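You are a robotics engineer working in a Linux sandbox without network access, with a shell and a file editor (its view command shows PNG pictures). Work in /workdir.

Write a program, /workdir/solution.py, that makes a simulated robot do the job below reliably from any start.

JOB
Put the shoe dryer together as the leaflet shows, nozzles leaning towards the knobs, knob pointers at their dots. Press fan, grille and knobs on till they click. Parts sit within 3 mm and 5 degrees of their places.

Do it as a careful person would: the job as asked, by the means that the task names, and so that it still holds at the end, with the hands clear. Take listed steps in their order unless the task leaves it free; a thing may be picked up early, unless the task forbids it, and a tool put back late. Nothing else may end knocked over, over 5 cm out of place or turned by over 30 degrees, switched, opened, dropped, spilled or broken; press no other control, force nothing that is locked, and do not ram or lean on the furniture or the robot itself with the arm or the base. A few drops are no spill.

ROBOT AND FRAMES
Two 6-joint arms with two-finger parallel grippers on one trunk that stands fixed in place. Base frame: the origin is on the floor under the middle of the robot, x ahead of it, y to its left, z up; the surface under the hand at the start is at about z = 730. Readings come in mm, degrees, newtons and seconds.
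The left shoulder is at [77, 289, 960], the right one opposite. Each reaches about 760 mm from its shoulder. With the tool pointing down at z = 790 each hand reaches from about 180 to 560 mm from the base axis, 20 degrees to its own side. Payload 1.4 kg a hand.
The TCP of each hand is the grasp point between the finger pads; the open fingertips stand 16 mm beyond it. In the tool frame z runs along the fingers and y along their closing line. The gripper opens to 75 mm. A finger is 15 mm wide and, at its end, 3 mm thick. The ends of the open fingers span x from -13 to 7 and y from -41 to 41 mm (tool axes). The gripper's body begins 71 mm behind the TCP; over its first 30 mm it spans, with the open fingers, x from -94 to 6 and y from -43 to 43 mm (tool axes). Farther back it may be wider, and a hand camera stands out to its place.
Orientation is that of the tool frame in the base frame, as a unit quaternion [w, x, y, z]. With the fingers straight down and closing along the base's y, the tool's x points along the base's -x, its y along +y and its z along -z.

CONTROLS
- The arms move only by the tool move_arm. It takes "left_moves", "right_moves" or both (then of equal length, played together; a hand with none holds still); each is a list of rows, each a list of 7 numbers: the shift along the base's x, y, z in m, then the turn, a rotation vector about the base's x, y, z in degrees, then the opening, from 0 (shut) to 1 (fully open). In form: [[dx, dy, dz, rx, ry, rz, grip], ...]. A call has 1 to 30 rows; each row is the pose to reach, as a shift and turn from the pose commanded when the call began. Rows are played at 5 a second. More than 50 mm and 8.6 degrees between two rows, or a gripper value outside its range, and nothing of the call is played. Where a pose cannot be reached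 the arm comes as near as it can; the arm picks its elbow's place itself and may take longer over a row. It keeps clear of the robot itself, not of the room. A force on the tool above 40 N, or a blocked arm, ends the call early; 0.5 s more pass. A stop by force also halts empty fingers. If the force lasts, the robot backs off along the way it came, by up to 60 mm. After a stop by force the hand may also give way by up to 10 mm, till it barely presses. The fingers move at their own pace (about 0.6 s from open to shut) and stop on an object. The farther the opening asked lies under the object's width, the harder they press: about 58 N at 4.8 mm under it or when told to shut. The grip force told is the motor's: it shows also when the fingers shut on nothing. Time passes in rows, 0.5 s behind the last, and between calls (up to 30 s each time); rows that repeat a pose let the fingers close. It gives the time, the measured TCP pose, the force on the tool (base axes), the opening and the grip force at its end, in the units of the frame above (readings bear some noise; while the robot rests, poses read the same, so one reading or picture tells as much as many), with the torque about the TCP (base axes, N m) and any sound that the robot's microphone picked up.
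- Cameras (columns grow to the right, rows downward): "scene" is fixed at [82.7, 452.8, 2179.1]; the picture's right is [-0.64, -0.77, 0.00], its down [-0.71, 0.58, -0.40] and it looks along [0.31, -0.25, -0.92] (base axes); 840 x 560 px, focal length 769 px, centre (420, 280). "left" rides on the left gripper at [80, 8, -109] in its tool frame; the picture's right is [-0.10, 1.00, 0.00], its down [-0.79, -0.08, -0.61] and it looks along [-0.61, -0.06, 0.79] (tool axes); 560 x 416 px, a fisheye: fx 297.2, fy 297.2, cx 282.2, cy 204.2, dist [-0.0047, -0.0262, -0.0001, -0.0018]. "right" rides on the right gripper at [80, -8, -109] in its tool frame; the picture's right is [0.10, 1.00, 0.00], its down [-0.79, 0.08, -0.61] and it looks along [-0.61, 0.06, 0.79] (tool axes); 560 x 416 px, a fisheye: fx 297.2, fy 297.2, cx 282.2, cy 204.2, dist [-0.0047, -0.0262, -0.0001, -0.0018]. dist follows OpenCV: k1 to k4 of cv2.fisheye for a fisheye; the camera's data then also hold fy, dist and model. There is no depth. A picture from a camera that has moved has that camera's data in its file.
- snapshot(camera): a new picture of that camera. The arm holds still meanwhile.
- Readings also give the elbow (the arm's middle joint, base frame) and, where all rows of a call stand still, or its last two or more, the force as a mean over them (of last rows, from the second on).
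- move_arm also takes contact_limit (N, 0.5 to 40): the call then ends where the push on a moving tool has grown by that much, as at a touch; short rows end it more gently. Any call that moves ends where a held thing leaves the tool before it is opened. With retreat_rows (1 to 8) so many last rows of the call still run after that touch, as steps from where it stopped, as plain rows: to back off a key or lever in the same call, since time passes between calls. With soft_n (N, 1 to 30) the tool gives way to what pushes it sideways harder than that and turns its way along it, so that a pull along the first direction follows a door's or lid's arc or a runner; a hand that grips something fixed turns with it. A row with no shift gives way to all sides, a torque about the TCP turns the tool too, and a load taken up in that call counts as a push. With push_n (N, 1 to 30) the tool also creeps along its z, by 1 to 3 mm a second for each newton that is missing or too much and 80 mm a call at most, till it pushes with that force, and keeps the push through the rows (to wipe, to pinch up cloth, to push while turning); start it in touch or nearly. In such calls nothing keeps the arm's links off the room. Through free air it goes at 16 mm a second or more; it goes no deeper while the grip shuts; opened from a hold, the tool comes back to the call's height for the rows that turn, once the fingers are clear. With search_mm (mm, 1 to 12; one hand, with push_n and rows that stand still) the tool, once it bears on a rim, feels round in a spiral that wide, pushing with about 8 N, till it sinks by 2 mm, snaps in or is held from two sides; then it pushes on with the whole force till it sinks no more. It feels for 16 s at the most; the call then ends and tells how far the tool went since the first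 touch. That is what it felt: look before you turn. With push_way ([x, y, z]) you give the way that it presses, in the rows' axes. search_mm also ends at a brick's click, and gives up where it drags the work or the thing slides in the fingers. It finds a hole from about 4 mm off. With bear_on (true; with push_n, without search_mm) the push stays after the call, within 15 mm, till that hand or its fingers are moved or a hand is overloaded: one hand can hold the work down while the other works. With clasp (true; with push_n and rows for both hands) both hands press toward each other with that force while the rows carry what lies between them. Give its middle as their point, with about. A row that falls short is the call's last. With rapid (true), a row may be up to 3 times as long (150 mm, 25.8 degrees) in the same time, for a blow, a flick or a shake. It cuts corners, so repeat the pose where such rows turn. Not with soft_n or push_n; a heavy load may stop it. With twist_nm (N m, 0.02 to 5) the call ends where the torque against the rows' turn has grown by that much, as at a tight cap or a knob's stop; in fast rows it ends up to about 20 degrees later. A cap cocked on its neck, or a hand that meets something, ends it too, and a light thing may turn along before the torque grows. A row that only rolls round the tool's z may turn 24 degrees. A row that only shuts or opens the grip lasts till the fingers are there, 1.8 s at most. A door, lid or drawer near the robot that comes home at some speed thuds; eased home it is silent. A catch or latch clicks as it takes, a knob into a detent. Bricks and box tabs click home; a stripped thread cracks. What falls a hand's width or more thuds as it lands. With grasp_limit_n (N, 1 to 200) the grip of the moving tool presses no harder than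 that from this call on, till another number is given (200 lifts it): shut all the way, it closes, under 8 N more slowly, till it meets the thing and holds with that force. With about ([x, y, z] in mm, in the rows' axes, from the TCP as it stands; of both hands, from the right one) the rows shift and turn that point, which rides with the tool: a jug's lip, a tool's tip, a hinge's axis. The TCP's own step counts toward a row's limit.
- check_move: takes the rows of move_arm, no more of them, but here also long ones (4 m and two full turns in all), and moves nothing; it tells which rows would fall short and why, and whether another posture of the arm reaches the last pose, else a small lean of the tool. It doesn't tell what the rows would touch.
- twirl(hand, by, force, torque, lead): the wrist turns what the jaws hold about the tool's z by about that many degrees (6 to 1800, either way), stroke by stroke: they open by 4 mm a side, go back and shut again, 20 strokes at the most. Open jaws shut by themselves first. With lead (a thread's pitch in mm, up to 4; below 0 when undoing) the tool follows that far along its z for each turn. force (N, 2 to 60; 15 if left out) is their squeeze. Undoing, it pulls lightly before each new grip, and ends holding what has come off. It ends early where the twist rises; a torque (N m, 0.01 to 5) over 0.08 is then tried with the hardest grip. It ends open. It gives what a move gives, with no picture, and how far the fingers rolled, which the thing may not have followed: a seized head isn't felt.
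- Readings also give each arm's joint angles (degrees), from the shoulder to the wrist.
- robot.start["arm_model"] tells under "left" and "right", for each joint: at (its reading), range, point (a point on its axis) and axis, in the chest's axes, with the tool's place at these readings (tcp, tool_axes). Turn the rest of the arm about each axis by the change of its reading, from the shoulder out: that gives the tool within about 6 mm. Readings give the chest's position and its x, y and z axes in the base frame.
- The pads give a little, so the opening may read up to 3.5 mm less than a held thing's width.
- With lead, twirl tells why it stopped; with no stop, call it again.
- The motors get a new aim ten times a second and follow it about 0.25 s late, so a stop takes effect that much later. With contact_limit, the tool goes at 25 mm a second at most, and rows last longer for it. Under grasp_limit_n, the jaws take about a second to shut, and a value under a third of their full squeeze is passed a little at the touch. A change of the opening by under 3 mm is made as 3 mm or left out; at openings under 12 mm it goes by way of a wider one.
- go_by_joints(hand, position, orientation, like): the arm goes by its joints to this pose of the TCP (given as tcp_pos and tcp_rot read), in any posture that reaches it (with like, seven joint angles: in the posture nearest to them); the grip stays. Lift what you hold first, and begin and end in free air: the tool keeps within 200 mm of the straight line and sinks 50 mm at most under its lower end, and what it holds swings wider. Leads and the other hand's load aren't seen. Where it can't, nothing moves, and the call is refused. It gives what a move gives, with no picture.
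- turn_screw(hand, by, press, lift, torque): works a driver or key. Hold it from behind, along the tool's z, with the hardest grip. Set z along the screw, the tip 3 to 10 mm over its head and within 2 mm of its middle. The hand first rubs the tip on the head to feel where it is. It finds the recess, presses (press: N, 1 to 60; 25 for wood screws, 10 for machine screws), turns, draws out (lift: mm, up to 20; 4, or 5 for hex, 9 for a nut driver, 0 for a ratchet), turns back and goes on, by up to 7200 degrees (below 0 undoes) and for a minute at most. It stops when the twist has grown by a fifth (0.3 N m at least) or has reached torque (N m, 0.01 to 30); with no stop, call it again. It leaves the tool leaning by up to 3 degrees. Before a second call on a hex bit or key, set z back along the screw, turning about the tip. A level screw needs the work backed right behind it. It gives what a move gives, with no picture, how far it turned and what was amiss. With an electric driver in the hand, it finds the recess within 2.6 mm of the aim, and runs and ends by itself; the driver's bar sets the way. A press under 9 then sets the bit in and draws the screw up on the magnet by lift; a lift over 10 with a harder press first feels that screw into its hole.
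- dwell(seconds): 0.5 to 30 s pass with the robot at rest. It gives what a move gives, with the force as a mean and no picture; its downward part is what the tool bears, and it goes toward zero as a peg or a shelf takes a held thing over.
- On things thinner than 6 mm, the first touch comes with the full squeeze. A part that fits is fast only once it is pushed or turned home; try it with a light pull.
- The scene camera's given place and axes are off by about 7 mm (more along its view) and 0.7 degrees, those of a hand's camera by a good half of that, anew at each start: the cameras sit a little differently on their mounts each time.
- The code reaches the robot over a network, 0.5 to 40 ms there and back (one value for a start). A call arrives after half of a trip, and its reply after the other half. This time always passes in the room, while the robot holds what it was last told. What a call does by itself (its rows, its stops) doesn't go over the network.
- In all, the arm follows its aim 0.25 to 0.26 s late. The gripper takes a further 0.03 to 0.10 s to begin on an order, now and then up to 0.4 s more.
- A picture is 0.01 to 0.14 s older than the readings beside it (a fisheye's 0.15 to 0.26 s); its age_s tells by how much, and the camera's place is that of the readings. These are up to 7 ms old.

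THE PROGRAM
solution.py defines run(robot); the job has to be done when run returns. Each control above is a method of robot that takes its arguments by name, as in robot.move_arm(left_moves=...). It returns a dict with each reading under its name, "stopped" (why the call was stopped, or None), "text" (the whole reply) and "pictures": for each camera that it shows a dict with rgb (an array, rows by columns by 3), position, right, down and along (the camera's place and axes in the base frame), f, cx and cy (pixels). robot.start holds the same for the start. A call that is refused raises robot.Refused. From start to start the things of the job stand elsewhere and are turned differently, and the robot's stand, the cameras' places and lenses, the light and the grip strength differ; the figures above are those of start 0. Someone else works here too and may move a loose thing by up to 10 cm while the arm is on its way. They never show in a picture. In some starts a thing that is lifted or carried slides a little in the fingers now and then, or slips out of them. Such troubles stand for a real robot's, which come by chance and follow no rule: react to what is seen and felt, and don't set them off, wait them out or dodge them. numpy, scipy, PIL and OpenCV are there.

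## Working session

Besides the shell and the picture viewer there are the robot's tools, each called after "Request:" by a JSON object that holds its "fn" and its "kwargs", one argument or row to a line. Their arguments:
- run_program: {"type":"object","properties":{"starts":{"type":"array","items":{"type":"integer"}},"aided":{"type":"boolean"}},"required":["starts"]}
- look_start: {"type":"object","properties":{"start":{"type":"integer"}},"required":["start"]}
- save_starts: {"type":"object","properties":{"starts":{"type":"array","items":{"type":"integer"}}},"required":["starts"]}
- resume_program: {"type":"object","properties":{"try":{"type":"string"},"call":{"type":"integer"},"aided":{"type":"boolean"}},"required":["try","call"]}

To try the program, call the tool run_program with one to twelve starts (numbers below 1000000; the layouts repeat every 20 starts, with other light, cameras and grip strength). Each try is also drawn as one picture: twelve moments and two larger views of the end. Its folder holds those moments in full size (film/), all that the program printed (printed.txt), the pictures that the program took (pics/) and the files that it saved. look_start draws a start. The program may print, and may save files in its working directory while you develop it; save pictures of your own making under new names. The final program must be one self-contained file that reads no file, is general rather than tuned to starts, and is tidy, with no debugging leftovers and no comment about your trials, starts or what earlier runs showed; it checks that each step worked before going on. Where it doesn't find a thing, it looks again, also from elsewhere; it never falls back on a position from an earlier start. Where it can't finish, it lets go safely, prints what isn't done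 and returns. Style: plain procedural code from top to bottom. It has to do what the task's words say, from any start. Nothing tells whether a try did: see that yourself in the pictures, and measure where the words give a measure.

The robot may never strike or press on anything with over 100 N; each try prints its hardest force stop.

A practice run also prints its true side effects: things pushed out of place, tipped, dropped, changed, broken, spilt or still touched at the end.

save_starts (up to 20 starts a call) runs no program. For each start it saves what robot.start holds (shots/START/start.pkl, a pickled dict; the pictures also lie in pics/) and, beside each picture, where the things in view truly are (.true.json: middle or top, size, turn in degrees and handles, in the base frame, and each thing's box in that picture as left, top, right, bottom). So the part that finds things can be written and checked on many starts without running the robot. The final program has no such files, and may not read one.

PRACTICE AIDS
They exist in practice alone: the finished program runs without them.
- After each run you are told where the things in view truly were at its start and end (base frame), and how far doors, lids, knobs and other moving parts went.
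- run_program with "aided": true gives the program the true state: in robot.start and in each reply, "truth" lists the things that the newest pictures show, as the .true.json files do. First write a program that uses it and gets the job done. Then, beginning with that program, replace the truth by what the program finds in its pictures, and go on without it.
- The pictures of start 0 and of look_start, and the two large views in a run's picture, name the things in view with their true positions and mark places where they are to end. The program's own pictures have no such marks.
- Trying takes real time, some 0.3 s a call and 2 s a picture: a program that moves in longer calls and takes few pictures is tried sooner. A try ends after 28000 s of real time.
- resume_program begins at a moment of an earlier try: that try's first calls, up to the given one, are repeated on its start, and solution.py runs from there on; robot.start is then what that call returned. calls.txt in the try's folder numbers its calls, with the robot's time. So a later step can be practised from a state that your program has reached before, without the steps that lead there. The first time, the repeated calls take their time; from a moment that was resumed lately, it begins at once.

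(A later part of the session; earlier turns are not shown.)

```bash
cd /workdir; cat src/m06*.py; cat src/m08*.py | head -170
```

```text
# ---------------------------------------------------------------- keeping clear and getting about

HAND_SPHERES = np.array([[x, y, -70, 16] for x in (-81, -56, -31, -7) for y in (-31, -10, 10, 31)]
                        + [[-44, 0, -105, 34], [-44, 0, -135, 36], [-44, 0, -168, 55], [81, 0, -121, 29]]
                        + [[x, 0, -122, 19] for x in (0, 25, 50)], float)
LIFTS = (0, 8, 18, 32)
AIM = unit(np.array([-0.3, 0, 0.95]))


def gripper_spheres(opening):
    """Rows of (x, y, z, radius) that cover the gripper in its tool frame."""
    rows = []
    for z in (14.5, 9, 3, -4, -12, -21, -32, -45, -58):
        front, back, inner, outer = (np.interp(-z, -FINGER_Z, sizes)
                                     for sizes in (FINGER_FRONT, FINGER_BACK, FINGER_INNER, FINGER_OUTER))
        radius = (outer - inner) / 2
        for x in np.linspace(back + radius, front - radius, int((front - back) / (5 + radius)) + 2):
            rows += [[x, side * (opening / 2 + inner + radius), z, radius] for side in (1, -1)]
    return np.vstack([rows, HAND_SPHERES])


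def sphere_clearance(poses, spheres, solids, enough=40):
    """Least room between the spheres, carried by each pose, and the solids."""
    middle = (spheres[:, :3].max(0) + spheres[:, :3].min(0)) / 2
    span = np.max(norm(spheres[:, :3] - middle, axis=1) + spheres[:, 3])
    centres, hubs = carry(poses, spheres[:, :3]), carry(poses, [middle])[:, 0]
    room = np.full(len(poses), float(enough))
    for body in solids:
        near = np.flatnonzero(distance_to(body, hubs) - span < np.maximum(room, 0) - 1e9 * (room < -8))
        if len(near):
            room[near] = np.minimum(room[near], np.min(distance_to(body, centres[near]) - spheres[:, 3], 1))
    return room


def arm_clearance(arm, joints, spheres, solids, enough=40):
    """Least room of the gripper's spheres and the forearm, for each set of joint readings."""
    elbow, wrist, _, tool = (arm['root'] @ link for link in links(arm['side'], joints + arm['offsets']))
    forearm = np.array([[0, 0, -back, 50] for back in range(0, 251, 50)], float)
    return np.min([sphere_clearance(tool, spheres, solids, enough), sphere_clearance(wrist, forearm, solids, enough),
                   sphere_clearance(inv(elbow) @ tool, spheres, [solid(0, 0, 46, 46, -330, 0, 46)], enough)], 0)


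def robot_shelf(arm):
    columns = [solid(COLUMN[X], side * COLUMN[Y], 60, 60, 860, 1010, 60) for side in (1, -1)]
    return moved(arm['stand'], [solid(0, 0, 178, 448, 783, 870)] + columns)


def parking(arm):
    return np.array([62.0 * arm['side'], -20, 120, 65, 0, 0])


def loose_solids(world, without=()):
    """Solids of the leaflet and of the parts whose places are known."""
    solids = list(world['leaflet'])
    for part in world['parts']:
        if not any(part is other for other in without):
            solids += moved(part['pose'], SHAPES[part['kind']]['solids'])
    return solids


def parked_solids(arm):
    _, wrist, _, tool = (arm['root'] @ link for link in links(arm['side'], parking(arm) + arm['offsets']))
    return moved(wrist, [solid(0, 0, 55, 55, -300, 50)]) + moved(tool, [solid(8, 0, 108, 55, -220, 20)])


def obstacles(world, arm, without=()):
    others = [body for other in world['arms'] if other is not arm for body in parked_solids(other)]
    return GROUND + FIXTURES + WALLS + CLOTH + robot_shelf(arm) + others + world['unseen'] + loose_solids(world, without)


def load_spheres(arm):
    """The gripper's spheres as it is now, with those of the part it holds."""
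    spheres = gripper_spheres(arm['width'])
    if arm['held'] is None:
        return spheres
    load = SHAPES[arm['held']['kind']]['spheres']
    return np.vstack([spheres, np.column_stack([carry(arm['in hand'], load[:, :3]), load[:, 3]])])


def travel(world, arm, goal, margin=14):
    """Take the arm to the goal joint readings along a free way. True if it got there."""
    solids, spheres, start = obstacles(world, arm, [arm['held']]), load_spheres(arm), arm['joints']
    ends = tool_pose(arm, np.array([start, goal]))[:, :3, 3]
    at_ends = arm_clearance(arm, np.array([start, goal]), spheres, solids)
    known = {}

    def is_free(a, b):
        key = a.tobytes() + b.tobytes()
        if key not in known:
            path = np.linspace(a, b, int(np.abs(b - a) @ [1, 1, 0.8, 0.5, 0.4, 0.3] / 1.2) + 2)
            away = norm(tool_pose(arm, path)[:, None, :3, 3] - ends, axis=2)
            needed = np.minimum(margin, np.min(at_ends - 1.5 + 0.12 * away, 1))
            known[key] = np.all(arm_clearance(arm, path, spheres, solids) > needed)
        return known[key]

    raised = [[end - [0, lift, 0, 0, 0, 0] for lift in LIFTS] for end in (start, goal)]
    routes = sorted(([start, a, b, goal] for a in raised[0] for b in raised[1]), key=lambda r: -r[1][1] - r[2][1])
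    for wide in np.repeat([8, 16, 30], 40):
        a, b = (np.clip(end + world['random'].normal([0, -wide, 0, 0, 0, 0], wide), JOINT_LOW + 3, JOINT_HIGH - 3)
                for end in (start, goal))
        routes.append([start, a, b, goal])
    for route in routes:
        if is_free(*route[:2]) and is_free(*route[2:]) and is_free(*route[1:3]):
            return follow(world, arm, route[1:], pace=1.0 if arm['held'] is None else 0.8)
    return False


def park(world, arm):
    """Get an arm out of the way, beside its shoulder."""
    return np.abs(arm['joints'] - parking(arm)).max() < 3 or travel(world, arm, parking(arm))


def use_arm(world, arm):
    for other in world['arms']:
        if other is not arm:
            park(world, other)


def viewpoints(world, arm, targets, distances, count):
    """Random free postures from which the arm's camera is aimed at one of the targets."""
    random = world['random']
    aimed = rot(Y, np.degrees(np.arctan2(-AIM[X], AIM[Z]))) @ shift(*-arm['mount'][:3, 3])
    poses = (shift(*targets[random.integers(len(targets), size=count)].T) @ rot(Z, random.uniform(0, 360, count))
             @ rot(Y, 180 - 58 * np.sqrt(random.random(count))) @ rot(Z, random.uniform(0, 360, count))
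             @ shift(z=-random.uniform(*distances, count)) @ aimed)
    joints = joints_for(arm, poses[joint_room(arm, poses) > 8])
    joints = joints[(np.abs(joints[:, 0] - 10 * arm['side']) < 65) & (np.abs(joints[:, 4]) < 60)]
    return joints[arm_clearance(arm, joints, load_spheres(arm), obstacles(world, arm)) > 20]


def choose_views(world, arms, points, distances, count, earlier=(), without=()):
    """Postures (arm, joints) that together show the points from near and from many sides."""
    choices = [(arm, joints) for arm in arms for joints in viewpoints(world, arm, points, distances, 2500)[:250]]
    if not choices:
        return []
    screens = FIXTURES + robot_shelf(arms[0]) + loose_solids(world, without)
    cameras = np.array([tool_pose(arm, joints) @ arm['mount'] for arm, joints in choices] + list(earlier))
    local = carry(inv(cameras), points)
    across, down = (np.degrees(np.arctan2(local[..., k], np.hypot(local[..., 1 - k], local[..., Z]))) for k in (X, Y))
    seen = (local[..., Z] > 0) & (np.hypot(across, 1.2 * down) < 47) & (down > -35) & (down < 0.6 * np.abs(across) - 9)
    for k, camera in enumerate(cameras):
        seen[k, seen[k]] = ~hidden(camera[:3, 3], points[seen[k]], screens)
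    rays = cameras[:, None, :3, 3] - points
    worth = seen * np.minimum(distances[0] / norm(rays, axis=2), 1) * np.minimum(unit(rays)[..., Z] / 0.7, 1)
    novelty, need = np.full(seen.shape, 45.0), np.ones(len(points))
    picked = list(range(len(choices), len(cameras)))
    for turn in range(len(earlier) + count):
        if turn == len(picked):
            gain = (worth * novelty * need).sum(1)[:len(choices)]
            effort = [np.abs(joints - arm['joints']).max() for arm, joints in choices]
            picked.append(int(np.argmax(gain / (1 + np.array(effort) / 900))))
        k = picked[turn]
        novelty = np.where(seen[k], np.minimum(novelty, angle_between(rays, rays[k])), novelty)
        need *= 1 - 0.5 * worth[k]
    return [choices[k] for k in dict.fromkeys(picked[len(earlier):])]


def in_short_order(choices):
    """The postures arm by arm, each followed by its nearest."""
    ordered, waiting = [], list(choices)
    while waiting:
        arm, joints = ordered[-1] if ordered else (waiting[0][0], waiting[0][0]['joints'])
        costs = [np.abs(j - joints).max() if a is arm else 999 + np.abs(j - a['joints']).max() for a, j in waiting]
        ordered.append(waiting.pop(int(np.argmin(costs))))
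    return ordered


def look(world, arm):
    view = take_view(world, arm)
    if arm['held'] is not None:
        arm['held']['pose'] = tool_pose(arm, arm['joints']) @ arm['in hand']
    view['anchored'] = anchor(arm, view, (4, 2.5, 1.5), robot_shelf(arm) + loose_solids(world))
    view['arm'] = arm
    arm['drift'] = view['pose'] @ inv(tool_pose(arm, view['joints']) @ arm['mount'])
    if 'tint' in arm:
        label_hues(view, arm['tint'], world['leaflet'])
    return view


def look_from(world, choices):
    views = []
    for arm, joints in in_short_order(choices):
        use_arm(world, arm)
        if travel(world, arm, joints):
            views.append(look(world, arm))
    return views


def find_kit(world, arm):
    """Calibrate an arm against the base from a ring of postures above it. True if the base was found."""
    use_arm(world, arm)
    for x, y in ((0, 0), (0, 130), (0, -130), (110, 0), (-110, 0)):
        pose = shift(x - 70, y, 175) @ rot(Y, -15) @ DOWN
        if joint_room(arm, pose) > 5 and follow(world, arm, [joints_for(arm, pose)]):
            view = take_view(world, arm)
            view['pose'], quality = find_base(view)
            if quality > 0.45 and anchor(arm, view, (8, 5, 3, 2, 1.5), []):
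                break
    else:
        return False
    points = np.array([[x, y, 0.0] for x in (-60, 0, 60) for y in (-100, 0, 100)])
    views = [view]
    for _, joints in in_short_order(choose_views(world, [arm], points, (230, 300), 6, [view['pose']])):
        if travel(world, arm, joints, margin=30):
            view = take_view(world, arm)
            pose, quality = find_base(view)
            view['pose'] = pose if quality > 0.45 else view['pose']
            anchor(arm, view, (8, 5, 3, 2, 1.5), [])
            views.append(view)
    find_fingers(arm, views)
    return len(arm['sightings']) >= 4


# ---------------------------------------------------------------- ways to hold the parts

BACK_OFF, LIFT = 36, 32
TIP, TIP_HALF = 16, 5.8
PAD = shift(z=8)
HAND_CAMERA = (80, 0, -109)
ALL_ROUND = range(-180, 180, 5)


def grasps_at(seat, yaws, pitches, depths):
    """Tool poses about a seat on the part: the fingertips go so deep past it; pitch lowers the camera's side."""
    return [seat @ rot(Z, yaw) @ rot(Y, -pitch) @ DOWN @ shift(z=depth - TIP)
            for yaw in yaws for pitch in pitches for depth in depths]


def post_grasps(floor, top):
    """Grasps all round a post, with the fingertips just above the floor that it stands on."""
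    poses = []
    for pitch in range(-45, 56, 5):
        tips = floor + 1 + TIP_HALF * abs(np.sin(np.radians(pitch)))
        depth = (top - tips) / 2 / np.cos(np.radians(pitch))
        poses += grasps_at(shift(z=(top + tips) / 2), range(0, 360, 15), [pitch], [depth])
    return poses


def stem_grasps(seats, depths=(-3, 9), yaws=range(0, 360, 90), pitches=ALL_ROUND):
    return [pose for seat in seats for pose in grasps_at(seat, yaws, pitches, depths)]


def finger_contact(points, grasp):
    """The openings to meet the points and to pass them, how wide the pads bear, and how far back they are clear."""
    x, y, z = carry(inv(grasp), points).T
    front, back, inner = (np.interp(-z, -FINGER_Z, sizes) for sizes in (FINGER_FRONT, FINGER_BACK, FINGER_INNER))
    outside = np.max([z - TIP, x - front, back - x], 0)
    halves, centres, spans = [], [], []
    for side in (1, -1):
        reach = np.where(outside < 0, side * y - inner, -99)
        patch = np.column_stack([x, z])[reach > reach.max() - 0.6]
        halves.append(reach.max())
        centres.append(patch.mean(0))
        spans.append(np.sqrt(patch.var(0).sum()))
    sound = min(halves) > 4 and np.ptp(halves) < 2 and norm(centres[0] - centres[1]) < 6 and centres[0][1] > -8
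    between = outside < 0.5
    return sum(halves), 2 * np.abs(y[between]).max(initial=0) + 13, min(spans) * sound, TIP + 16 - z[between].min(initial=0)


def grasp_table(kind, poses, symmetry):
    """Arrays of the sound grasps; those alike but for a turn that leaves the part the same are of one family."""
    shape, poses = SHAPES[kind], np.array(poses)
    turns = rot(Z, np.arange(0, 360, symmetry))[:, None] @ poses
    plain = turns[np.argmax(turns[..., :2, Y] @ [0.97, 0.11] + 0.01 * turns[..., :2, X] @ [0.9, 0.1], 0), np.arange(len(poses))]
    _, first, family = np.unique(np.round(plain.reshape(-1, 16), 2) + 0.0, axis=0, return_index=True, return_inverse=True)
    width, gape, span, back = np.array([finger_contact(shape['skin'], pose) for pose in poses[first]])[family].T
    keep = (span > 1.5) & (gape < 62) & (sphere_clearance(poses, HAND_SPHERES, shape['solids']) > 4)
    sight = unit(carry(poses, [HAND_CAMERA])[:, 0] - shape['middle'])
    end_on = kind.endswith('duct') * np.maximum(1 - norm(sight[:, :2], axis=1) / 0.42, 0)
    table = {'poses': poses, 'width': width, 'gape': np.ceil(gape / 3) * 3, 'family': family,
             'back': np.maximum(back, BACK_OFF), 'slant': angle_between(poses[:, :3, Z], -UP) / 90,
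             'cost': np.log(6.5 / np.clip(span, 1, 6.5)) + back / 150 + 1.5 * end_on}
    return {name: column[keep] for name, column in table.items()}


def all_grasps():
    seats = {kind: [shift(z=z) for z in (8, *np.linspace(31, length - 10, count))]
             for kind, length, count in (('long duct', 103, 5), ('short duct', 78, 4))}
    stem, head = [shift(z=8), shift(z=29)], [shift(x, 0, z) @ rot(Y, -lean) for x, z, lean, *_ in NOZZLE_SECTIONS[2:5]]
    nozzle = stem_grasps(stem + head, yaws=(0, 180)) + stem_grasps(stem, yaws=(90, 270), pitches=range(55, 306, 5))
    knob = grasps_at(shift(z=10), range(0, 360, 15), range(-140, 141, 10), (3.5, 6.5))
    poses = {'fan wheel': (post_grasps(14, 25), 15), 'dust filter': (post_grasps(3.2, 13.7), 15),
             'grille': (post_grasps(12.5, 27), 15), 'heat knob': (knob, 360), 'timer knob': (knob, 360),
             'cartridge': (stem_grasps([shift(z=z) for z in (14, 27, 37)], (0, 3.5, 8)), 180),
             'long duct': (stem_grasps(seats['long duct']), 180), 'short duct': (stem_grasps(seats['short duct']), 180),
             'nozzle': (nozzle, 360)}
    return {kind: grasp_table(kind, *entry) for kind, entry in poses.items()}


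GRASPS = all_grasps()
SKEWS = [(np.hypot(1.5 * tilt, twist), PAD @ rot(X, tilt) @ rot(Z, twist) @ inv(PAD))
         for tilt in (0, -10, 10, -20, 20) for twist in (0, -14, 14, -28, 28)]


def gape_for(table, skew):
    return np.minimum(table['gape'] + 3 * (skew // 7), FULL_OPENING)


def lift_from(pose):
    """How far a part is to be raised from this pose to come free."""
    return max(LIFT, 16 - pose[Z, 3]) if distance_to(BASE, pose[:3, 3]) < 0 else LIFT


def grasp_costs(arm, kind, pose, solids, skew=SKEWS[0], among=True):
    """For each grasp of a part at this pose: how tight it is for the arm, from 0 up; infinite if it can't be made."""
    table, own = GRASPS[kind], moved(pose, SHAPES[kind]['solids'])
    tools, gapes = pose @ table['poses'] @ skew[1], gape_for(table, skew[0])
    stations = np.stack([tools, tools @ shift(z=-table['back']), shift(z=lift_from(pose)) @ tools,
                         tools @ shift(z=-table['back'] / 3)])
    use = np.flatnonzero((tools[:, Z, Z] < 0.3) & among)
    room = joint_room(arm, stations[:3, use]).min(0)
    use, ease = use[room > 2], (np.minimum(room[room > 2], 20) / 20) ** 0.5
    for station in stations[:3]:
        hand = arm_clearance(arm, joints_for(arm, station[use]), HAND_SPHERES, solids, 20)
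        use, ease = use[hand > 2], np.minimum(ease, (np.abs(hand) / 20) ** 0.6)[hand > 2]
    solids = around(solids, pose[:3, 3])
    for gape in np.unique(gapes[use]):
        fingers, alike = gripper_spheres(gape)[:-len(HAND_SPHERES)], gapes[use] == gape
        for station in stations:
            tips = sphere_clearance(station[use[alike]], fingers, solids + (own if skew[0] else []), 6)
            ease[alike] = np.minimum(ease[alike], (np.maximum(tips - 0.3, 0) / 5.7) ** 0.35)
            alike &= ease > 0
    costs = np.full(len(tools), np.inf)
    costs[use[ease > 0]] = skew[0] / 25 - np.log(ease[ease > 0])
    return costs


def rough_costs(arm, kind, pose, among):
    """A quick lower bound of grasp_costs, from the arm's reach alone."""
    costs = np.full(len(among), np.inf)
    room = joint_room(arm, pose @ GRASPS[kind]['poses'][among])
    costs[among] = np.where(room > 2, -0.5 * np.log(np.clip(room, 2, 20) / 20), np.inf)
    return costs


# ---------------------------------------------------------------- the places

def place(pose, depth=0, clicks=False, cost=0.0, rest=None):
    """Where a part is put and how far it goes in there; rest is where it lies once it is let go."""
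    return {'pose': pose, 'depth': depth, 'clicks': clicks, 'cost': cost, 'rest': pose if rest is None else rest}


def leaflet_steps():
    """The leaflet's steps in their order: a kind of part and its places."""
    rear, front = SOCKETS[:2], SOCKETS[2:]
    return [('fan wheel', [place(shift(WELL_X, 0, -38.5), 13.5, True)]),
            ('dust filter', [place(shift(WELL_X, 0, -10), 10)]),
            ('grille', [place(shift(WELL_X, 0, -5.8), 5.8, True)]),
            ('cartridge', [place(shift(*at, -28), 28) for at in SLOTS]),
            ('heat knob', [place(shift(*SHAFTS['heat knob'], 0.5), 9.5, True)]),
            ('timer knob', [place(shift(*SHAFTS['timer knob'], 0.5), 9.5, True)]),
            ('long duct', [place(shift(*at, -SPIGOT), SPIGOT) for at in SOCKETS]),
            ('short duct', [place(shift(*at, 103 - 2 * SPIGOT), SPIGOT) for at in rear]),
            ('nozzle', [place(shift(*at, 181 - 3 * SPIGOT), SPIGOT) for at in rear]
             + [place(shift(*at, 103 - 2 * SPIGOT), SPIGOT) for at in front])]


def resting_ways(kind):
    """How a part may be set down on the board: its turn as it is let go, its turn at rest, and the cost."""
    upright, flat, on_edge = np.eye(4), rot(X, 90), rot(Y, 90)
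    if kind.endswith('duct'):
        return [(upright, upright, 0.3), (flat, flat, 0.1), (on_edge, on_edge, 0)]
    if kind.endswith('knob'):
        turns = [rot(Z, yaw) for yaw in range(0, 360, 90)]
        return ([(upright, upright, 0)] + [(rot(Y, 35) @ turn, turn, 0.4) for turn in turns]
                + [(on_edge @ turn, on_edge @ turn, 0.8) for turn in turns])
    if kind == 'nozzle':
        return [(rot(Y, -69), rot(Y, -69), 0.2)] + [(side, side, 0.7) for side in (flat, rot(X, -90))]
    return [(upright, upright, 0.2)] + [(flat, flat, 0)] * (kind == 'cartridge')


def set_down(kind, turn):
    """The pose of a part so turned, with its middle over the origin and its lowest point on the board."""
    points = carry(turn, SHAPES[kind]['skin'])
    return shift(*-(points.min(0) + points.max(0))[:2] / 2, BOARD - points[:, Z].min()) @ turn


def spare_places(kind, solids, random):
    """Places on the board and in its holders where a part can be put down to take a new grip."""
    x, y = np.mgrid[-165:100:15, -360:361:15].reshape(2, -1)
    spots = np.column_stack([x, y, 0 * x + BOARD + 10])
    room = np.min([distance_to(body, spots) for body in solids if not any(body is ground for ground in GROUND)], 0)
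    room, chosen = np.minimum(room, 75) + random.random(len(room)), []
```

```bash
cd /workdir; cat src/m08*.py | tail -n +171; cat src/m10*.py
```

```text
    while len(chosen) < 10 and room.max() > 28:
        chosen.append(spots[room.argmax()])
        room[norm(spots - chosen[-1], axis=1) < 70] = 0
    yaws = [0] if kind in ('fan wheel', 'dust filter', 'grille') else range(0, 360, 30)
    ways = [(set_down(kind, put), set_down(kind, rest), cost) for put, rest, cost in resting_ways(kind)]
    places = [place(at @ put, cost=cost, rest=at @ rest) for put, rest, cost in ways for x, y, _ in chosen
              for at in shift(x, y) @ rot(Z, np.array(yaws) + random.uniform(0, 30))]
    if kind.endswith('duct') or kind == 'nozzle':
        places += [place(shift(*at, HOLDER_TOP - SPIGOT) @ rot(Z, yaw), SPIGOT, cost=0.2) for at in HOLDERS for yaw in (0, 180)]
    return places


# ---------------------------------------------------------------- planning the moves

def has_room(kind, spot, solids):
    """Whether a part can be lowered into a spare place without meeting anything."""
    poses = shift(z=np.array([spot['depth'] + 6.0, 40, 60])) @ spot['pose']
    return sphere_clearance(poses, SHAPES[kind]['spheres'], solids).min() > 4


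def likeness(pose, poses):
    """From 0 to 1: how much each of the tool poses is like the one."""
    away = gap(pose, poses)
    return np.exp(-(norm(away[:, :3], axis=1) / 25) ** 2 - (norm(away[:, 3:], axis=1) / 20) ** 2)


def taking_costs(world, part, skews, solids):
    """For each arm and grasp: the cost of taking the part where it is, and the skew that gives it."""
    table = GRASPS[part['kind']]
    costs = np.full((len(world['arms']), len(skews), len(table['poses'])), np.inf)
    for k, arm in enumerate(world['arms']):
        if arm['held'] is part:
            away = gap(inv(arm['in hand']) @ PAD, table['poses'] @ PAD)
            away = norm(away[:, :3], axis=1) / 4 + norm(away[:, 3:], axis=1) / 4
            costs[k, 0] = np.where(away < away.min() + 1.5, away - away.min(), np.inf)
        elif not any(other['held'] is part for other in world['arms']):
            costs[k] = [grasp_costs(arm, part['kind'], part['pose'], solids[k], skew) for skew in skews]
        for tool in part.get('missed by ' + arm['name'], []):
            costs[k] += 2.5 * likeness(tool, part['pose'] @ table['poses'])
    return costs.min(1), costs.argmin(1)


def finishing_costs(world, kind, goal, solids):
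    """For each arm and grasp: the cost of fitting the part with it; more if it failed before or hides a pointer."""
    table = GRASPS[kind]
    costs = np.array([grasp_costs(arm, kind, goal['pose'], solids[k]) for k, arm in enumerate(world['arms'])])
    for k, arm in enumerate(world['arms']):
        if kind.endswith('knob'):
            eyes = (table['poses'] @ arm['mount'])[:, :3, 3] - [0, 0, KNOB_OUTLINE[1][1]]
            costs[k] += 8 * np.maximum(0.6 - unit(eyes)[:, Z], 0)
        for grasp in goal.get('missed by ' + arm['name'], []):
            costs[k] += 0.4 + 1.5 * np.exp(-(norm(gap(grasp, table['poses'])[:, 3:], axis=1) / 35) ** 2)
    return costs + table['slant'] ** 2


def family_least(table, costs):
    """For each grasp, the least of the costs (last axis) within its family."""
    least = np.full((table['family'].max() + 1,) + costs.shape[:-1], np.inf)
    np.minimum.at(least, table['family'], np.moveaxis(costs, -1, 0))
    return np.moveaxis(least[table['family']], 0, -1)


def cheapest_chain(table, taking, putting, finishing, aside):
    """The cheapest chain of moves from station 0 to the goal, as its cost and (arm, grasp, station, grasp) of each.

    taking and putting hold costs by station, arm and grasp; the goal counts as station 0 of putting.
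    """
    onward, layers = np.where(np.arange(len(taking)) == 0, 0, np.inf), []
    putting = np.concatenate([finishing[None], putting[1:]])
    for moves_before in (3, 2, 1, 0):
        onward[0] = np.inf if aside and not moves_before else 0
        ends = putting + onward[:, None, None]
        totals = taking + 1 + table['cost'] + family_least(table, ends.min(0))
        layers.append((ends, totals))
        onward = totals.min((1, 2))
    station, chain = 0, []
    for ends, totals in layers[::-1]:
        arm, grasp = np.unravel_index(totals[station].argmin(), totals.shape[1:])
        kin = np.where(table['family'] == table['family'][grasp], ends[:, arm], np.inf)
        station, partner = np.unravel_index(kin.argmin(), kin.shape)
        chain.append((arm, grasp, station, partner))
        if station == 0:
            break
    return onward[0], chain


def plan_moves(world, part, goal, thorough, aside=False, later=(), without=()):
    """The cost of getting a part to its goal, and the first move; thorough also tries skewed grasps and new grips.

    aside: the first move is to a spare place. later: solids that will be in the way after the first move.
    """
    kind, arms, table = part['kind'], world['arms'], dict(GRASPS[part['kind']])
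    for grasp in part.get('bad grasps', []):
        table['cost'] = table['cost'] + 1.5 * likeness(grasp, table['poses'])
    solids = [obstacles(world, arm, [part, *without]) for arm in arms]
    spots = [goal] + (spare_places(kind, solids[0] + list(later), world['random']) if thorough else [])
    skews = SKEWS if thorough else SKEWS[:1]
    taking, putting = np.full((2, len(spots), len(arms), len(table['poses'])), np.inf, np.float32)
    taking[0], skew_of = taking_costs(world, part, skews, solids)
    if np.isinf(taking[0]).all():
        return np.inf, None
    finishing, clear = finishing_costs(world, kind, goal, solids), {}
    for n, spot in list(enumerate(spots))[1:]:
        spot['cost'] += 0.4 * part.get('detours', 0)
        for costs, pose in ((putting, spot['pose']), (taking, spot['rest'])):
            key = np.round(pose[Z], 1).tobytes()
            if key not in clear:
                clear[key] = sphere_clearance(shift(*-pose[:2, 3]) @ pose @ table['poses'], gripper_spheres(45), GROUND) > 0
            same = costs is taking and spot['rest'] is spot['pose']
            costs[n] = putting[n] if same else [rough_costs(arm, kind, pose, clear[key]) for arm in arms]
        putting[n] += spot['cost']
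    checked = {0}
    while True:
        cost, chain = cheapest_chain(table, taking, putting, finishing, aside)
        unchecked = {station for _, _, station, _ in chain} - checked
        if not np.isfinite(cost) or len(checked) > 120:
            return np.inf, None
        if not unchecked:
            break
        for n in unchecked:
            checked.add(n)
            for k, arm in enumerate(arms):
                for costs, pose, more in ((putting, spots[n]['pose'], []), (taking, spots[n]['rest'], list(later))):
                    among = np.isfinite(costs[n, k]) & has_room(kind, spots[n], solids[k] + list(later))
                    costs[n, k] = grasp_costs(arm, kind, pose, solids[k] + more, among=among)
            putting[n] += spots[n]['cost']
    k, grasp, station, partner = chain[0]
    turn = table['poses'][partner] @ inv(table['poses'][grasp])
    skew, skewing = skews[skew_of[k, grasp]]
    return cost, {'part': part, 'arm': arms[k], 'goal': goal, 'last': station == 0, 'skewing': skewing,
                  'chain': [(k, g, spots[n]) for k, g, n, _ in chain], 'checked': len(checked), 'skew': skew, 'slant': table['slant'][grasp] * 90,  # DBG
                  'grasp': table['poses'][grasp], 'last grasp': table['poses'][partner], 'width': table['width'][grasp],
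                  'gape': gape_for(table, skew)[grasp], 'back': table['back'][grasp], 'room': table['gape'][grasp],
                  'to': dict(spots[station], pose=spots[station]['pose'] @ turn, rest=spots[station]['rest'] @ turn)}
# ---------------------------------------------------------------- taking and putting

HOVER = 4
FEELING_FORCE = 4
ENTERED = 2.6
ASTRAY = 9


def load_pose(arm):
    return tool_now(arm) @ arm['in hand']


def still_held(world, arm):
    """Whether the fingers still have their part; if not, it is looked for below them."""
    if arm['held'] is not None and arm['width'] < 5:
        part, arm['held'] = arm['held'], None
        note('LOST', None, part['kind'], None, load_pose(arm)[:3, 3])  # DBG
        forget(world, part)
        straight(world, arm, shift(z=30) @ tool_now(arm))
        look_for_missing(world, load_pose(arm)[:3, 3])
    return arm['held'] is not None


def let_go(world, arm, move):
    """Loosen the fingers, so that the part comes to rest between them, then open them and draw the hand back."""
    for opening in (arm['width'] + 6, max(move['room'], arm['width'] + 12)):
        set_opening(world, arm, opening)
    arm['held'] = None
    straight(world, arm, tool_now(arm) @ shift(z=-move['back']), 8)


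def take(world, move):
    """Pick a part up. True if it is in the fingers."""
    arm, part, grasp = move['arm'], move['part'], move['grasp']
    use_arm(world, arm)
    set_opening(world, arm, move['gape'])
    tool = part['pose'] @ grasp @ move['skewing']
    if travel(world, arm, joints_for(arm, tool @ shift(z=-move['back']))):
        if not check_part(world, arm, part):
            return False
        tool = part['pose'] @ grasp @ move['skewing']
        if straight(world, arm, tool @ shift(z=-9), 9) and settle(world, arm, tool, -tool[:3, Z], 0.8):
            x, _, z, _, pitch, _ = gap(PAD, inv(tool_now(arm)) @ tool @ PAD)
            set_opening(world, arm, 0)
            note('shut', None, part['kind'], None, arm['width'], move['width'], [x, z, pitch], arm['force'])  # DBG
            if -6.5 < arm['width'] - move['width'] < 5:
                arm['held'], arm['in hand'] = part, PAD @ shift(x, 0, z) @ rot(Y, pitch) @ inv(PAD) @ inv(grasp)
                straight(world, arm, shift(z=lift_from(part['pose'])) @ tool, 6)
                if still_held(world, arm):
                    check_load(world, arm)
                return arm['held'] is part
            part.setdefault('bad grasps', []).append(grasp)
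        set_opening(world, arm, move['gape'])
        straight(world, arm, tool @ shift(z=-move['back']))
    note('MISSED', None, part['kind'], None)  # DBG
    part.setdefault('missed by ' + arm['name'], []).append(tool)
    find_again(world, part)
    return False


def bear(world, arm, pose, force, heading=(0, 0, 0), rows=4):
    """Send the held part to a pose, leaning so that it bears there with this force (N).

    heading: the way that it is to move, against which the joints' friction is made up for.
    """
    tool = pose @ inv(arm['in hand'])
    joints = joints_near(arm, tool)
    ahead = np.clip((joints_near(arm, shift(*np.multiply(4, heading)) @ tool) - joints) / 0.3, -1, 1)
    aim = joints + leaning(arm, joints, force, pose[:3, 3]) + SLACK * ahead
    return play(world, arm, np.linspace(arm['aim'], aim, rows + 1)[1:], True) and arm['width'] > 5


def ease_off(world, arm):
    bear(world, arm, load_pose(arm), 0 * UP)


def has_sunk(depths):
    return depths[-1] > np.median(depths[:max(len(depths) // 3, 1)]) + ENTERED


def feel_in(world, arm, spot, strokes):
    """Slide the held part to and fro on the rim till it sinks, and follow it down. Gives its depths on the way."""
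    rim, centre, drag = spot['pose'][Z, 3] + spot['depth'], np.zeros(3), 0.3 * FEELING_FORCE
    depths, end, idle = [rim - load_pose(arm)[Z, 3]], np.zeros(3), 0
    while depths[-1] < spot['depth'] - 1.8 and len(depths) < strokes + 9:
        sunk = has_sunk(depths)
        if idle > (strokes if abs(depths[0]) < ENTERED and not sunk else 4):
            break
        angle = np.radians(204 * len(depths) + 7 * strokes)
        way = np.array([np.cos(angle), np.sin(angle), 0])
        follows = not idle and (sunk or depths[-1] > ENTERED)
        aim = shift(*centre[:2], max(spot['depth'] - (depths[-1] + 6 if sunk or follows else depths[0] + 1), -1)) @ spot['pose']
        if follows:
            going = bear(world, arm, aim, -FEELING_FORCE * UP, -UP, 3)
        else:
            radius = 1.5 if sunk else min(2.05 + 0.15 * len(depths), 4.2)
            going = bear(world, arm, shift(*radius * way) @ aim, drag * way - FEELING_FORCE * UP, way, 5)
            last, end = end, gap(spot['pose'], load_pose(arm))[:3] * [1, 1, 0]
            if idle and not sunk:
                centre = np.clip(centre - 0.15 * (last + end), -3.5, 3.5)
                drag = np.clip(drag + 0.08 * (radius - (end - last) @ way / 2), 0, 0.5 * FEELING_FORCE)
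        depths.append(rim - load_pose(arm)[Z, 3])
        note('  stroke', None, len(depths), None, depths[-1], gap(spot['pose'], load_pose(arm))[[0, 1, 3, 4]], arm['force'], drag, centre[:2])  # DBG
        idle = 0 if has_sunk(depths) and depths[-1] > max(depths[:-1]) + 0.8 else idle + 1
        if not going or norm(end) > ASTRAY:
            break
    return depths


def hover(world, arm, spot, height):
    """Hold the part so high above a place, going by pictures of both. False if the arm is stopped."""
    for _ in range(2):
        check_load(world, arm)
        tool = shift(z=spot['depth'] + height) @ spot['pose'] @ inv(arm['in hand'])
        far = norm(gap(tool_now(arm), tool)) > 12
        if joint_room(arm, tool) < 0 or (far and not straight(world, arm, shift(z=6) @ tool, 6)) or not settle(world, arm, tool):
            return False
    return True


def correct_depth(arm, higher):
    """The held part was felt to be so much higher than thought: shift it along the line of sight, as no picture can."""
    sight = unit(carry(arm['in hand'], SHAPES[arm['held']['kind']]['middle']) - arm['mount'][:3, 3])
    rise = (tool_now(arm)[:3, :3] @ sight)[Z]
    note('correct', None, arm['held']['kind'], None, higher, rise)  # DBG
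    arm['in hand'] = shift(*sight * higher * rise / max(rise ** 2, 0.3)) @ arm['in hand']


def insert(world, arm, spot):
    """Get the held part into its hole or onto its shaft. True if it went in."""
    for strokes in (10, 16, 17, 18, 19):
        if not hover(world, arm, spot, HOVER):
            return False
        on_rim = shift(z=spot['depth'] - 1) @ spot['pose']
        bear(world, arm, on_rim, 0 * UP, -UP, 3)
        bear(world, arm, on_rim, -FEELING_FORCE * UP, -UP, 3)
        note('landed', None, arm['held']['kind'], None, gap(on_rim, load_pose(arm)), arm['force'])  # DBG
        if load_pose(arm)[Z, 3] > on_rim[Z, 3] - 4:
            look(world, arm)
            note('loaded', None, arm['held']['kind'], None, gap(on_rim, load_pose(arm)))  # DBG
        depths = feel_in(world, arm, spot, strokes)
        beside = norm(gap(spot['pose'], load_pose(arm))[:2]) > ASTRAY or depths[-1] > spot['depth'] + 7
        if arm['width'] > 5 and not beside and (has_sunk(depths) or depths[-1] > max(spot['depth'] - 3, 3.5)):
            return True
        ease_off(world, arm)
        if arm['width'] < 5 or not straight(world, arm, shift(z=12 + max(depths[-1], 0)) @ tool_now(arm), 4):
            return False
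        if not beside and abs(np.median(depths)) > 1.5:
            correct_depth(arm, np.clip(np.median(depths), -6, 6))
    return False


def set_pointer(world, arm, spot):
    """Turn the knob on its shaft till the pointer shows at its dot. True if it does."""
    for _ in range(5):
        check_load(world, arm)
        error = gap(spot['pose'], load_pose(arm))[5]
        note('pointer', None, arm['held']['kind'], None, error, arm['held']['pointer seen'])  # DBG
        if arm['held']['pointer seen'] and abs(error) < 1.5:
            return True
        bear(world, arm, spot['pose'] @ rot(Z, -0.3 * np.sign(error)), -2 * UP, rows=3 + int(abs(error) / 5))
    return False


def press_home(world, arm, spot):
    """Press the held part down, harder and harder, till it clicks. True if it did."""
    for hardest in (26, 29, 31):
        for force in range(8, 41, 3):
            if 'snap' in world['heard'] or arm['force'][Z] > hardest - 1.5 or load_pose(arm)[Z, 3] < spot['pose'][Z, 3] - 12:
                break
            going = bear(world, arm, spot['pose'], -force * UP, -UP, 3)
            note('  press', None, force, None, gap(spot['pose'], load_pose(arm)), arm['force'], world['heard'])  # DBG
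            if not going:
                break
        bear(world, arm, spot['pose'], 0 * UP, rows=8)
        if 'snap' in world['heard']:
            return True
        grip_anew(world, arm, spot)
        if arm['held']['kind'].endswith('knob') and not set_pointer(world, arm, spot):
            break
    return False


def grip_anew(world, arm, spot):
    """Loosen the fingers, so that the part rights itself in its place, and grip it there."""
    ease_off(world, arm)
    set_opening(world, arm, arm['width'] + 9)
    settle(world, arm, shift(z=1) @ spot['pose'] @ inv(arm['in hand']), within=0.8)
    set_opening(world, arm, 0)


def put(world, move):
    """Bring the held part to its place and let it go there. False if it is still in the fingers, or lost."""
    arm, part, spot = move['arm'], move['part'], move['to']
    above = shift(z=max(lift_from(spot['pose']), spot['depth'] + 18)) @ spot['pose'] @ inv(arm['in hand'])
    if joint_room(arm, above) < 0 or not travel(world, arm, joints_for(arm, above)):
        return False
    world['heard'] = []
    if spot['depth']:
        done = insert(world, arm, spot)
        if done and spot['clicks']:
            if load_pose(arm)[Z, 3] > spot['pose'][Z, 3] + 3.5:
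                grip_anew(world, arm, spot)
            done = (not part['kind'].endswith('knob') or set_pointer(world, arm, spot)) and press_home(world, arm, spot)
    else:
        done = hover(world, arm, spot, HOVER) and bear(world, arm, shift(z=-1) @ spot['pose'], -1.5 * UP, -UP)
    if not done:
        straight(world, arm, above, 6)
        return False
    ease_off(world, arm)
    let_go(world, arm, move)
    part.update(pose=spot['rest'], information=spread(3, 3))
    return True
```

```bash
cd /workdir; cat src/m09*.py src/m11*.py
```

```text
# ---------------------------------------------------------------- keeping track of the parts

HOLDING = np.array([0.7, 0.5, 0.7, 0.5, 0.8, 0.5])
SLIPPING = np.array([4.0, 0.5, 5.0, 0.5, 7.0, 0.5])
ACROSS_SIGHT = 1.8


def note(*words):  # DBG
    pass  # DBG


def screens_of(world, part):
    return FIXTURES + loose_solids(world, [part])


def middle_of(part):
    return carry(part['pose'], SHAPES[part['kind']]['middle'])


def missing_parts(world):
    kinds = [part['kind'] for part in world['parts']]
    return {kind: COUNTS.get(kind, 1) - kinds.count(kind) for kind in SHAPES if kinds.count(kind) < COUNTS.get(kind, 1)}


def forget(world, part):
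    world['parts'] = [other for other in world['parts'] if other is not part]


def views_of_area(world, region, count, earlier=()):
    x, y = np.meshgrid(*(np.linspace(low, high, int((high - low) / 40) + 2) for low, high in region.T[:2]))
    points = np.column_stack([x.ravel(), y.ravel(), np.full(x.size, -40)])
    points[distance_to(BASE, points) < 0, Z] = 10
    return look_from(world, choose_views(world, world['arms'], points, (260, 360), count, [view['pose'] for view in earlier]))


def views_of_part(world, part, count, earlier=()):
    points = carry(part['pose'], SHAPES[part['kind']]['inside'][:14])
    points[:, Z] = np.where(distance_to(BASE, points) < 1, 2, points[:, Z])
    arms = [arm for arm in world['arms'] if arm['held'] is None]
    return look_from(world, choose_views(world, arms, points, (200, 280), count, [view['pose'] for view in earlier], [part]))


def look_closer(world, part, views=()):
    """Look at a part from more sides and put its pose right. If it doesn't show there, it is forgotten."""
    views = list(views)
    for count in (3 - min(len(views), 1), 2):
        views += views_of_part(world, part, count, views)
        kinds = [kind for kind in missing_parts(world) if kind.endswith('duct') and part['kind'].endswith('duct')]
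        guesses = [(kind, part['pose']) for kind in dict.fromkeys([part['kind']] + kinds)]
        finding = best_reading(views, guesses, screens_of(world, part), world['random']) if views else part
        note('closer', views[-1] if views else None, finding['kind'], finding['pose'], gap(part['pose'], finding['pose']), finding['quality'], len(views))  # DBG
        if finding['quality'] > BEYOND_DOUBT:
            break
    if finding['quality'] > SURE_ENOUGH:
        part.update(finding, confirmed=True)
        return True
    forget(world, part)
    return False


def add_parts(world, views, region):
    """Add the missing parts that the views show in a region, and make sure of the doubtful ones."""
    findings = find_parts(views, missing_parts(world), region, loose_solids(world), world['random'])
    for finding in findings:
        note('found', None, finding['kind'], None, middle_of(finding), finding['pose'][Z, Z], finding['quality'])  # DBG
        if finding['quality'] > BEYOND_DOUBT and finding['kind'] in missing_parts(world):
            world['parts'].append(finding)
    doubtful = [finding for finding in findings if finding['quality'] <= BEYOND_DOUBT]
    for k, finding in enumerate(doubtful):
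        if finding['kind'] in missing_parts(world):
            world['parts'].append(finding)
            world['unseen'] += [body for other in doubtful[k + 1:] for body in moved(other['pose'], SHAPES[other['kind']]['solids'])]
            look_closer(world, finding, showing(views, middle_of(finding))[:4])
            world['unseen'] = []


def look_for_missing(world, near=None):
    """Search for the missing parts: round a point, if one is given, and then on the whole table."""
    regions = [(WHOLE_TABLE, 14)] * 2
    if near is not None:
        regions.insert(0, (np.clip(near + np.array([[-170, -170, -999], [170, 170, 999]]), *WHOLE_TABLE), 7))
    views = []
    for region, count in regions:
        if missing_parts(world):
            views += views_of_area(world, region + [[50, 50, 0], [-50, -50, 0]], count, views)
            add_parts(world, views, region)


def find_again(world, part, views=()):
    """Find a part that isn't quite where it was thought to be."""
    if not look_closer(world, part, views):
        look_for_missing(world, middle_of(part))


def survey(world):
    """Calibrate both arms against the base, and find the leaflet and the parts. False if the base doesn't show."""
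    world['unseen'] = [solid(0, 0, 600, 900, TABLE, 50), solid(450, 330, 300, 330, TABLE, 330)]
    first, second = world['arms']
    for arm in world['arms']:
        follow(world, arm, [parking(arm)])
    if not find_kit(world, first):
        return False
    second['kit guess'] = inv(first['stand'])
    set_calibration(second, second['calibration'])
    if not find_kit(world, second):
        return False
    for arm in world['arms']:
        set_opening(world, arm, 0)
    views = views_of_area(world, np.array([[-190, -470], [290, 470]]), 22)
    for arm in world['arms']:
        own = [view for view in views if view['arm'] is arm]
        while not own:
            own = look_from(world, choose_views(world, [arm], np.array([[-50, 200.0 * arm['side'], BOARD]]), (260, 360), 2))
        colour = np.median(np.vstack([board_colours(view) for view in own]), 0)
        arm['tint'] = colour / colour[1]
    for _ in range(2):
        for view in views:
            label_hues(view, view['arm']['tint'], world['leaflet'])
        world['leaflet'] = world['leaflet'] or find_leaflet(views, world['random'])
    world['unseen'] = []
    add_parts(world, views, WHOLE_TABLE)
    look_for_missing(world)
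    return True


def check_part(world, arm, part):
    """Look at a part from where the hand is about to take it, and refine its pose. False if it is elsewhere."""
    view, before = look(world, arm), part['pose']
    prior = inv(inv(part['information'] + spread(10, 15)) + inv(spread(1, 1.5)))
    finding = match([view], part['kind'], before, screens_of(world, part), (4, 3, 2, 1.5), prior)
    note('check', view, part['kind'], finding['pose'], gap(before, finding['pose']), finding['fit'], finding['quality'])  # DBG
    if finding['quality'] < (0.1 if part.pop('confirmed', False) else 0.3):
        find_again(world, part)
        return False
    part.update(pose=finding['pose'], information=finding['information'] + prior)
    if part['kind'].endswith('knob'):
        read_marks([view], part)
    return norm(gap(before, part['pose'])[3:]) < 10


def match_load(view, kind, tool, in_hand, screens, random):
    """Two findings of a held part: about as it was thought to be held, and after a slip in the fingers."""
    expected, pivot = tool @ in_hand, shift(*SHAPES[kind]['middle'])
    lever = np.eye(6)
    lever[:3, 3:] = np.radians(np.cross(np.eye(3), (in_hand @ pivot - PAD)[:3, 3])).T
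    lever = np.kron(np.eye(2), tool[:3, :3]) @ lever
    firm, slipping = (lever @ np.diag(play ** 2) @ lever.T for play in (HOLDING, SLIPPING))
    sight = unit((expected @ pivot - view['pose'])[:3, 3])
    firm[:3, :3] += ACROSS_SIGHT ** 2 * (np.eye(3) - np.outer(sight, sight))
    findings = []
    for play, count, reaches in ((firm, 4, (6, 4, 3, 2, 1.5)), (firm + slipping, 14, (9, 7, 5, 4, 3, 2, 1.5))):
        steps = np.vstack([np.zeros(6), random.multivariate_normal(np.zeros(6), play, count)])
        tried = [match([view], kind, nudge(expected @ pivot, step) @ inv(pivot), screens, reaches, inv(play), expected)
                 for step in steps]
        for finding in tried:
            step = gap(expected @ pivot, finding['pose'] @ pivot)
            finding['quality'] -= 0.012 * step @ inv(play) @ step
        findings.append(best_of(tried))
    return findings


def check_load(world, arm):
    """Look at the part in the fingers and refine how it is held, allowing for a slip."""
    view, part = look(world, arm), arm['held']
    tool, kind = view['pose'] @ inv(arm['mount']), part['kind']
    best, slipped = match_load(view, kind, tool, arm['in hand'], screens_of(world, part), world['random'])
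    view['load'] = tool, arm['in hand'], solids_near(screens_of(world, part), tool[:3, 3], 260)  # DBG
    note('load', view, kind, best['pose'], gap(arm['in hand'], inv(tool) @ best['pose'])[[0, 1, 2, 4]], best['fit'], best['quality'], 'slip', slipped['quality'], gap(arm['in hand'], inv(tool) @ slipped['pose'])[[0, 1, 2, 4]], 'SLIPPED' * int(slipped['quality'] > 1.2 * best['quality'] + 0.1), view['anchored'])  # DBG
    best = slipped if slipped['quality'] > 1.2 * best['quality'] + 0.1 else best
    if best['fit'] > 0.15:
        part['pose'] = best['pose']
        arm['in hand'] = inv(tool) @ (read_marks([view], part, 0.5) if kind.endswith('knob') else part)['pose']


def is_off(part, pose, mm=2.5, degrees=4):
    """Whether the part is away from this pose, but for turns that leave it the same."""
    error = gap(pose @ shift(*SHAPES[part['kind']]['middle']), part['pose'] @ shift(*SHAPES[part['kind']]['middle']))
    period = SHAPES[part['kind']]['period']
    ahead = inv(pose) @ part['pose']
    twist = (np.degrees(np.arctan2(ahead[Y, X], ahead[X, X])) + period / 2) % period - period / 2
    return norm(error[:3]) > mm or max(angle_between(ahead[:3, Z], UP), abs(twist)) > degrees


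def check_seat(world, part, goal, views):
    """Whether the views, or more from other sides, show the part at home in its place."""
    kind, screens = part['kind'], screens_of(world, part)
    for count, enough, lead in ((0, 0.5, 0.05), (2, 0.42, 0), (2, 0.35, -0.03)):
        views = views + (views_of_part(world, part, count, views) if count else [])
        home = match(views, kind, goal['pose'], screens, prior=spread((1, 1, 2.5), 1.5))
        rivals = [match(views, kind, shift(*world['random'].normal(0, 4, 2), z) @ goal['pose'], screens, (8, 6, 4, 3, 2, 1.5),
                        spread(6, 4), shift(z=z) @ goal['pose']) for z in np.arange(4, goal['depth'] + 3, 3.0)]
        rivals = [rival for rival in rivals if is_off(rival, goal['pose'], 4, 8)]
        best = best_of([dict(home, quality=home['quality'] - lead)] + rivals)
        note('seat', views[-1], kind, home['pose'], gap(goal['pose'], home['pose']), home['fit'], home['quality'], 'rivals', [f['quality'] * 10 for f in rivals])  # DBG
        if home['quality'] > enough and not is_off(best, goal['pose']):
            part['pose'] = goal['pose']
            return True
    part['pose'] = best['pose']
    if not look_closer(world, part, views):
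        look_for_missing(world, middle_of(part))
        return False
    if not is_off(part, goal['pose']):
        part['pose'] = goal['pose']
    return part['pose'] is goal['pose']
# ---------------------------------------------------------------- the job

EASY = 3.5


def spare_parts(world, kind=None):
    return [part for part in world['parts'] if 'home' not in part and kind in (None, part['kind'])]


def carry_out(world, move):
    """Take a part and put it down again, at its goal or, where that fails, at a spare place."""
    arm, part, goal = move['arm'], move['part'], move['goal']
    note('MOVE', None, part['kind'], None, arm['name'], middle_of(part), part['pose'][Z, Z], 'to', move['to']['pose'][:3, 3], move['to']['pose'][Z, Z], 'skew', move['skew'], 'slant', move['slant'], len(move['chain']), len(getattr(world['robot'], 'log', [])), time.time() - world['t0'])  # DBG
    if not take(world, move):
        return
    for _ in range(4):
        if put(world, move):
            views = [look(world, arm)]
            if not move['last']:
                part['detours'] = part.get('detours', 0) + 1
                find_again(world, part, views)
            elif check_seat(world, part, move['to'], views) or goal['clicks']:
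                part['home'] = goal['part'] = move['to']
            return
        note('NOT PUT', None, part['kind'], None)  # DBG
        if not still_held(world, arm):
            return
        if move['last']:
            goal.setdefault('missed by ' + arm['name'], []).append(move['last grasp'])
        check_load(world, arm)
        move = plan_moves(world, part, goal, True)[1] or move
    put_back(world, arm, move)


def put_back(world, arm, move):
    """Lower the held part onto a free spot of the board, as it is held, and let it go there."""
    part = arm['held']
    solids = obstacles(world, arm, [part])
    spots = [place(shift(*spot['pose'][:2, 3]) @ rot(Z, yaw) @ set_down(part['kind'], frame(part['pose'][:3, :3], 0)))
             for spot in spare_places('grille', solids, world['random']) for yaw in range(-90, 91, 30)]
    tools = np.array([spot['pose'] for spot in spots]) @ inv(arm['in hand'])
    room = np.minimum(joint_room(arm, tools), joint_room(arm, shift(z=LIFT) @ tools))
    room[room > 0] = np.minimum(room[room > 0], arm_clearance(arm, joints_for(arm, tools[room > 0]), load_spheres(arm), solids) + 9)
    if not any(put(world, dict(move, to=spots[k])) for k in np.argsort(-room)[:4] if still_held(world, arm)):
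        let_go(world, arm, move)
    find_again(world, part)


def next_move(world, kind, places):
    """The first move towards the first of the places, with the parts shared out among them in the easiest way."""
    parts = spare_parts(world, kind)
    plans = [[plan_moves(world, part, goal, False) for part in parts] for goal in places[:len(parts)]]
    chosen = linear_sum_assignment([[min(cost, 2 * EASY) for cost, _ in row] for row in plans])[1][0]
    cost, move = plans[0][chosen]
    for part in parts[chosen:] + parts[:chosen]:
        if cost < EASY or (move is not None and part is not parts[chosen]):
            break
        cost, move = min([(cost, move), plan_moves(world, part, places[0], True)], key=lambda plan: plan[0])
    note('plan', None, kind, None, cost, [c for c, _ in plans[0]])  # DBG
    return move


def clearing_move(world, kind, goal):
    """A move that gets another part out of the way of one of this kind; None if there is none."""
    goals = {kind: places[-1] for kind, places in leaflet_steps()}
    for part in spare_parts(world, kind):
        near = sorted(spare_parts(world), key=lambda other: norm(middle_of(other) - middle_of(part)))[1:5]
        for count in range(1, len(near) + 1):
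            if plan_moves(world, part, goal, True, without=near[:count])[1] is not None:
                for other in near[:count][::-1]:
                    keep_free = [solid(*middle_of(part)[:2], 90, 90, TABLE, 0, 90)]
                    move = plan_moves(world, other, goals[other['kind']], True, True, keep_free)[1]
                    if move is not None:
                        return move
    return None


def cost_to_take(world, part, skews, more_solids):
    solids = [obstacles(world, arm, [part]) + more_solids for arm in world['arms']]
    return np.min(taking_costs(world, part, skews, solids)[0] + GRASPS[part['kind']]['cost'])


def fetch_early(world, steps):
    """Move to spare places those parts that the growing dryer would bar the way to."""
    built = []
    for kind, places in steps:
        built += [body for goal in places[:-1] for body in moved(goal['pose'], SHAPES[kind]['solids'])]
        for part in spare_parts(world, kind):
            if (cost_to_take(world, part, SKEWS[:1], built) > 1.5
                    and cost_to_take(world, part, SKEWS, built) > cost_to_take(world, part, SKEWS, []) + 0.7):
                note('early', None, kind, None, middle_of(part))  # DBG
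                move = plan_moves(world, part, places[-1], True, True, built)[1]
                if move is not None:
                    carry_out(world, move)
        built += moved(places[-1]['pose'], SHAPES[kind]['solids'])


def fill_places(world, kind, places):
    """Fit parts of a kind into the places, one after the other. True if all are filled."""
    for _ in range(10 * len(places)):
        empty = [goal for goal in places if 'part' not in goal]
        if empty and not spare_parts(world, kind):
            look_for_missing(world)
        if not empty or not spare_parts(world, kind):
            break
        move = next_move(world, kind, empty) or clearing_move(world, kind, empty[0])
        if move is None:
            note('NO PLAN', None, kind, None)  # DBG
            for part in spare_parts(world, kind):
                find_again(world, part)
            if 'looked again' in empty[0]:
                break
            empty[0]['looked again'] = True
        else:
            carry_out(world, move)
    return all('part' in goal for goal in places)


def assemble(world):
    """Go through the leaflet's steps; gives the kinds of parts that are not fitted."""
    steps = leaflet_steps()
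    fetch_early(world, steps)
    for k, (kind, places) in enumerate(steps):
        if not fill_places(world, kind, places):
            return [kind for kind, _ in steps[k:]]
    return []


def run(robot):
    world = new_world(robot)
    left_out = assemble(world) if survey(world) else list(SHAPES)
    for arm in world['arms']:
        park(world, arm)
    print('Not fitted: ' + ', '.join(left_out) if left_out else 'The shoe dryer is put together.')
```

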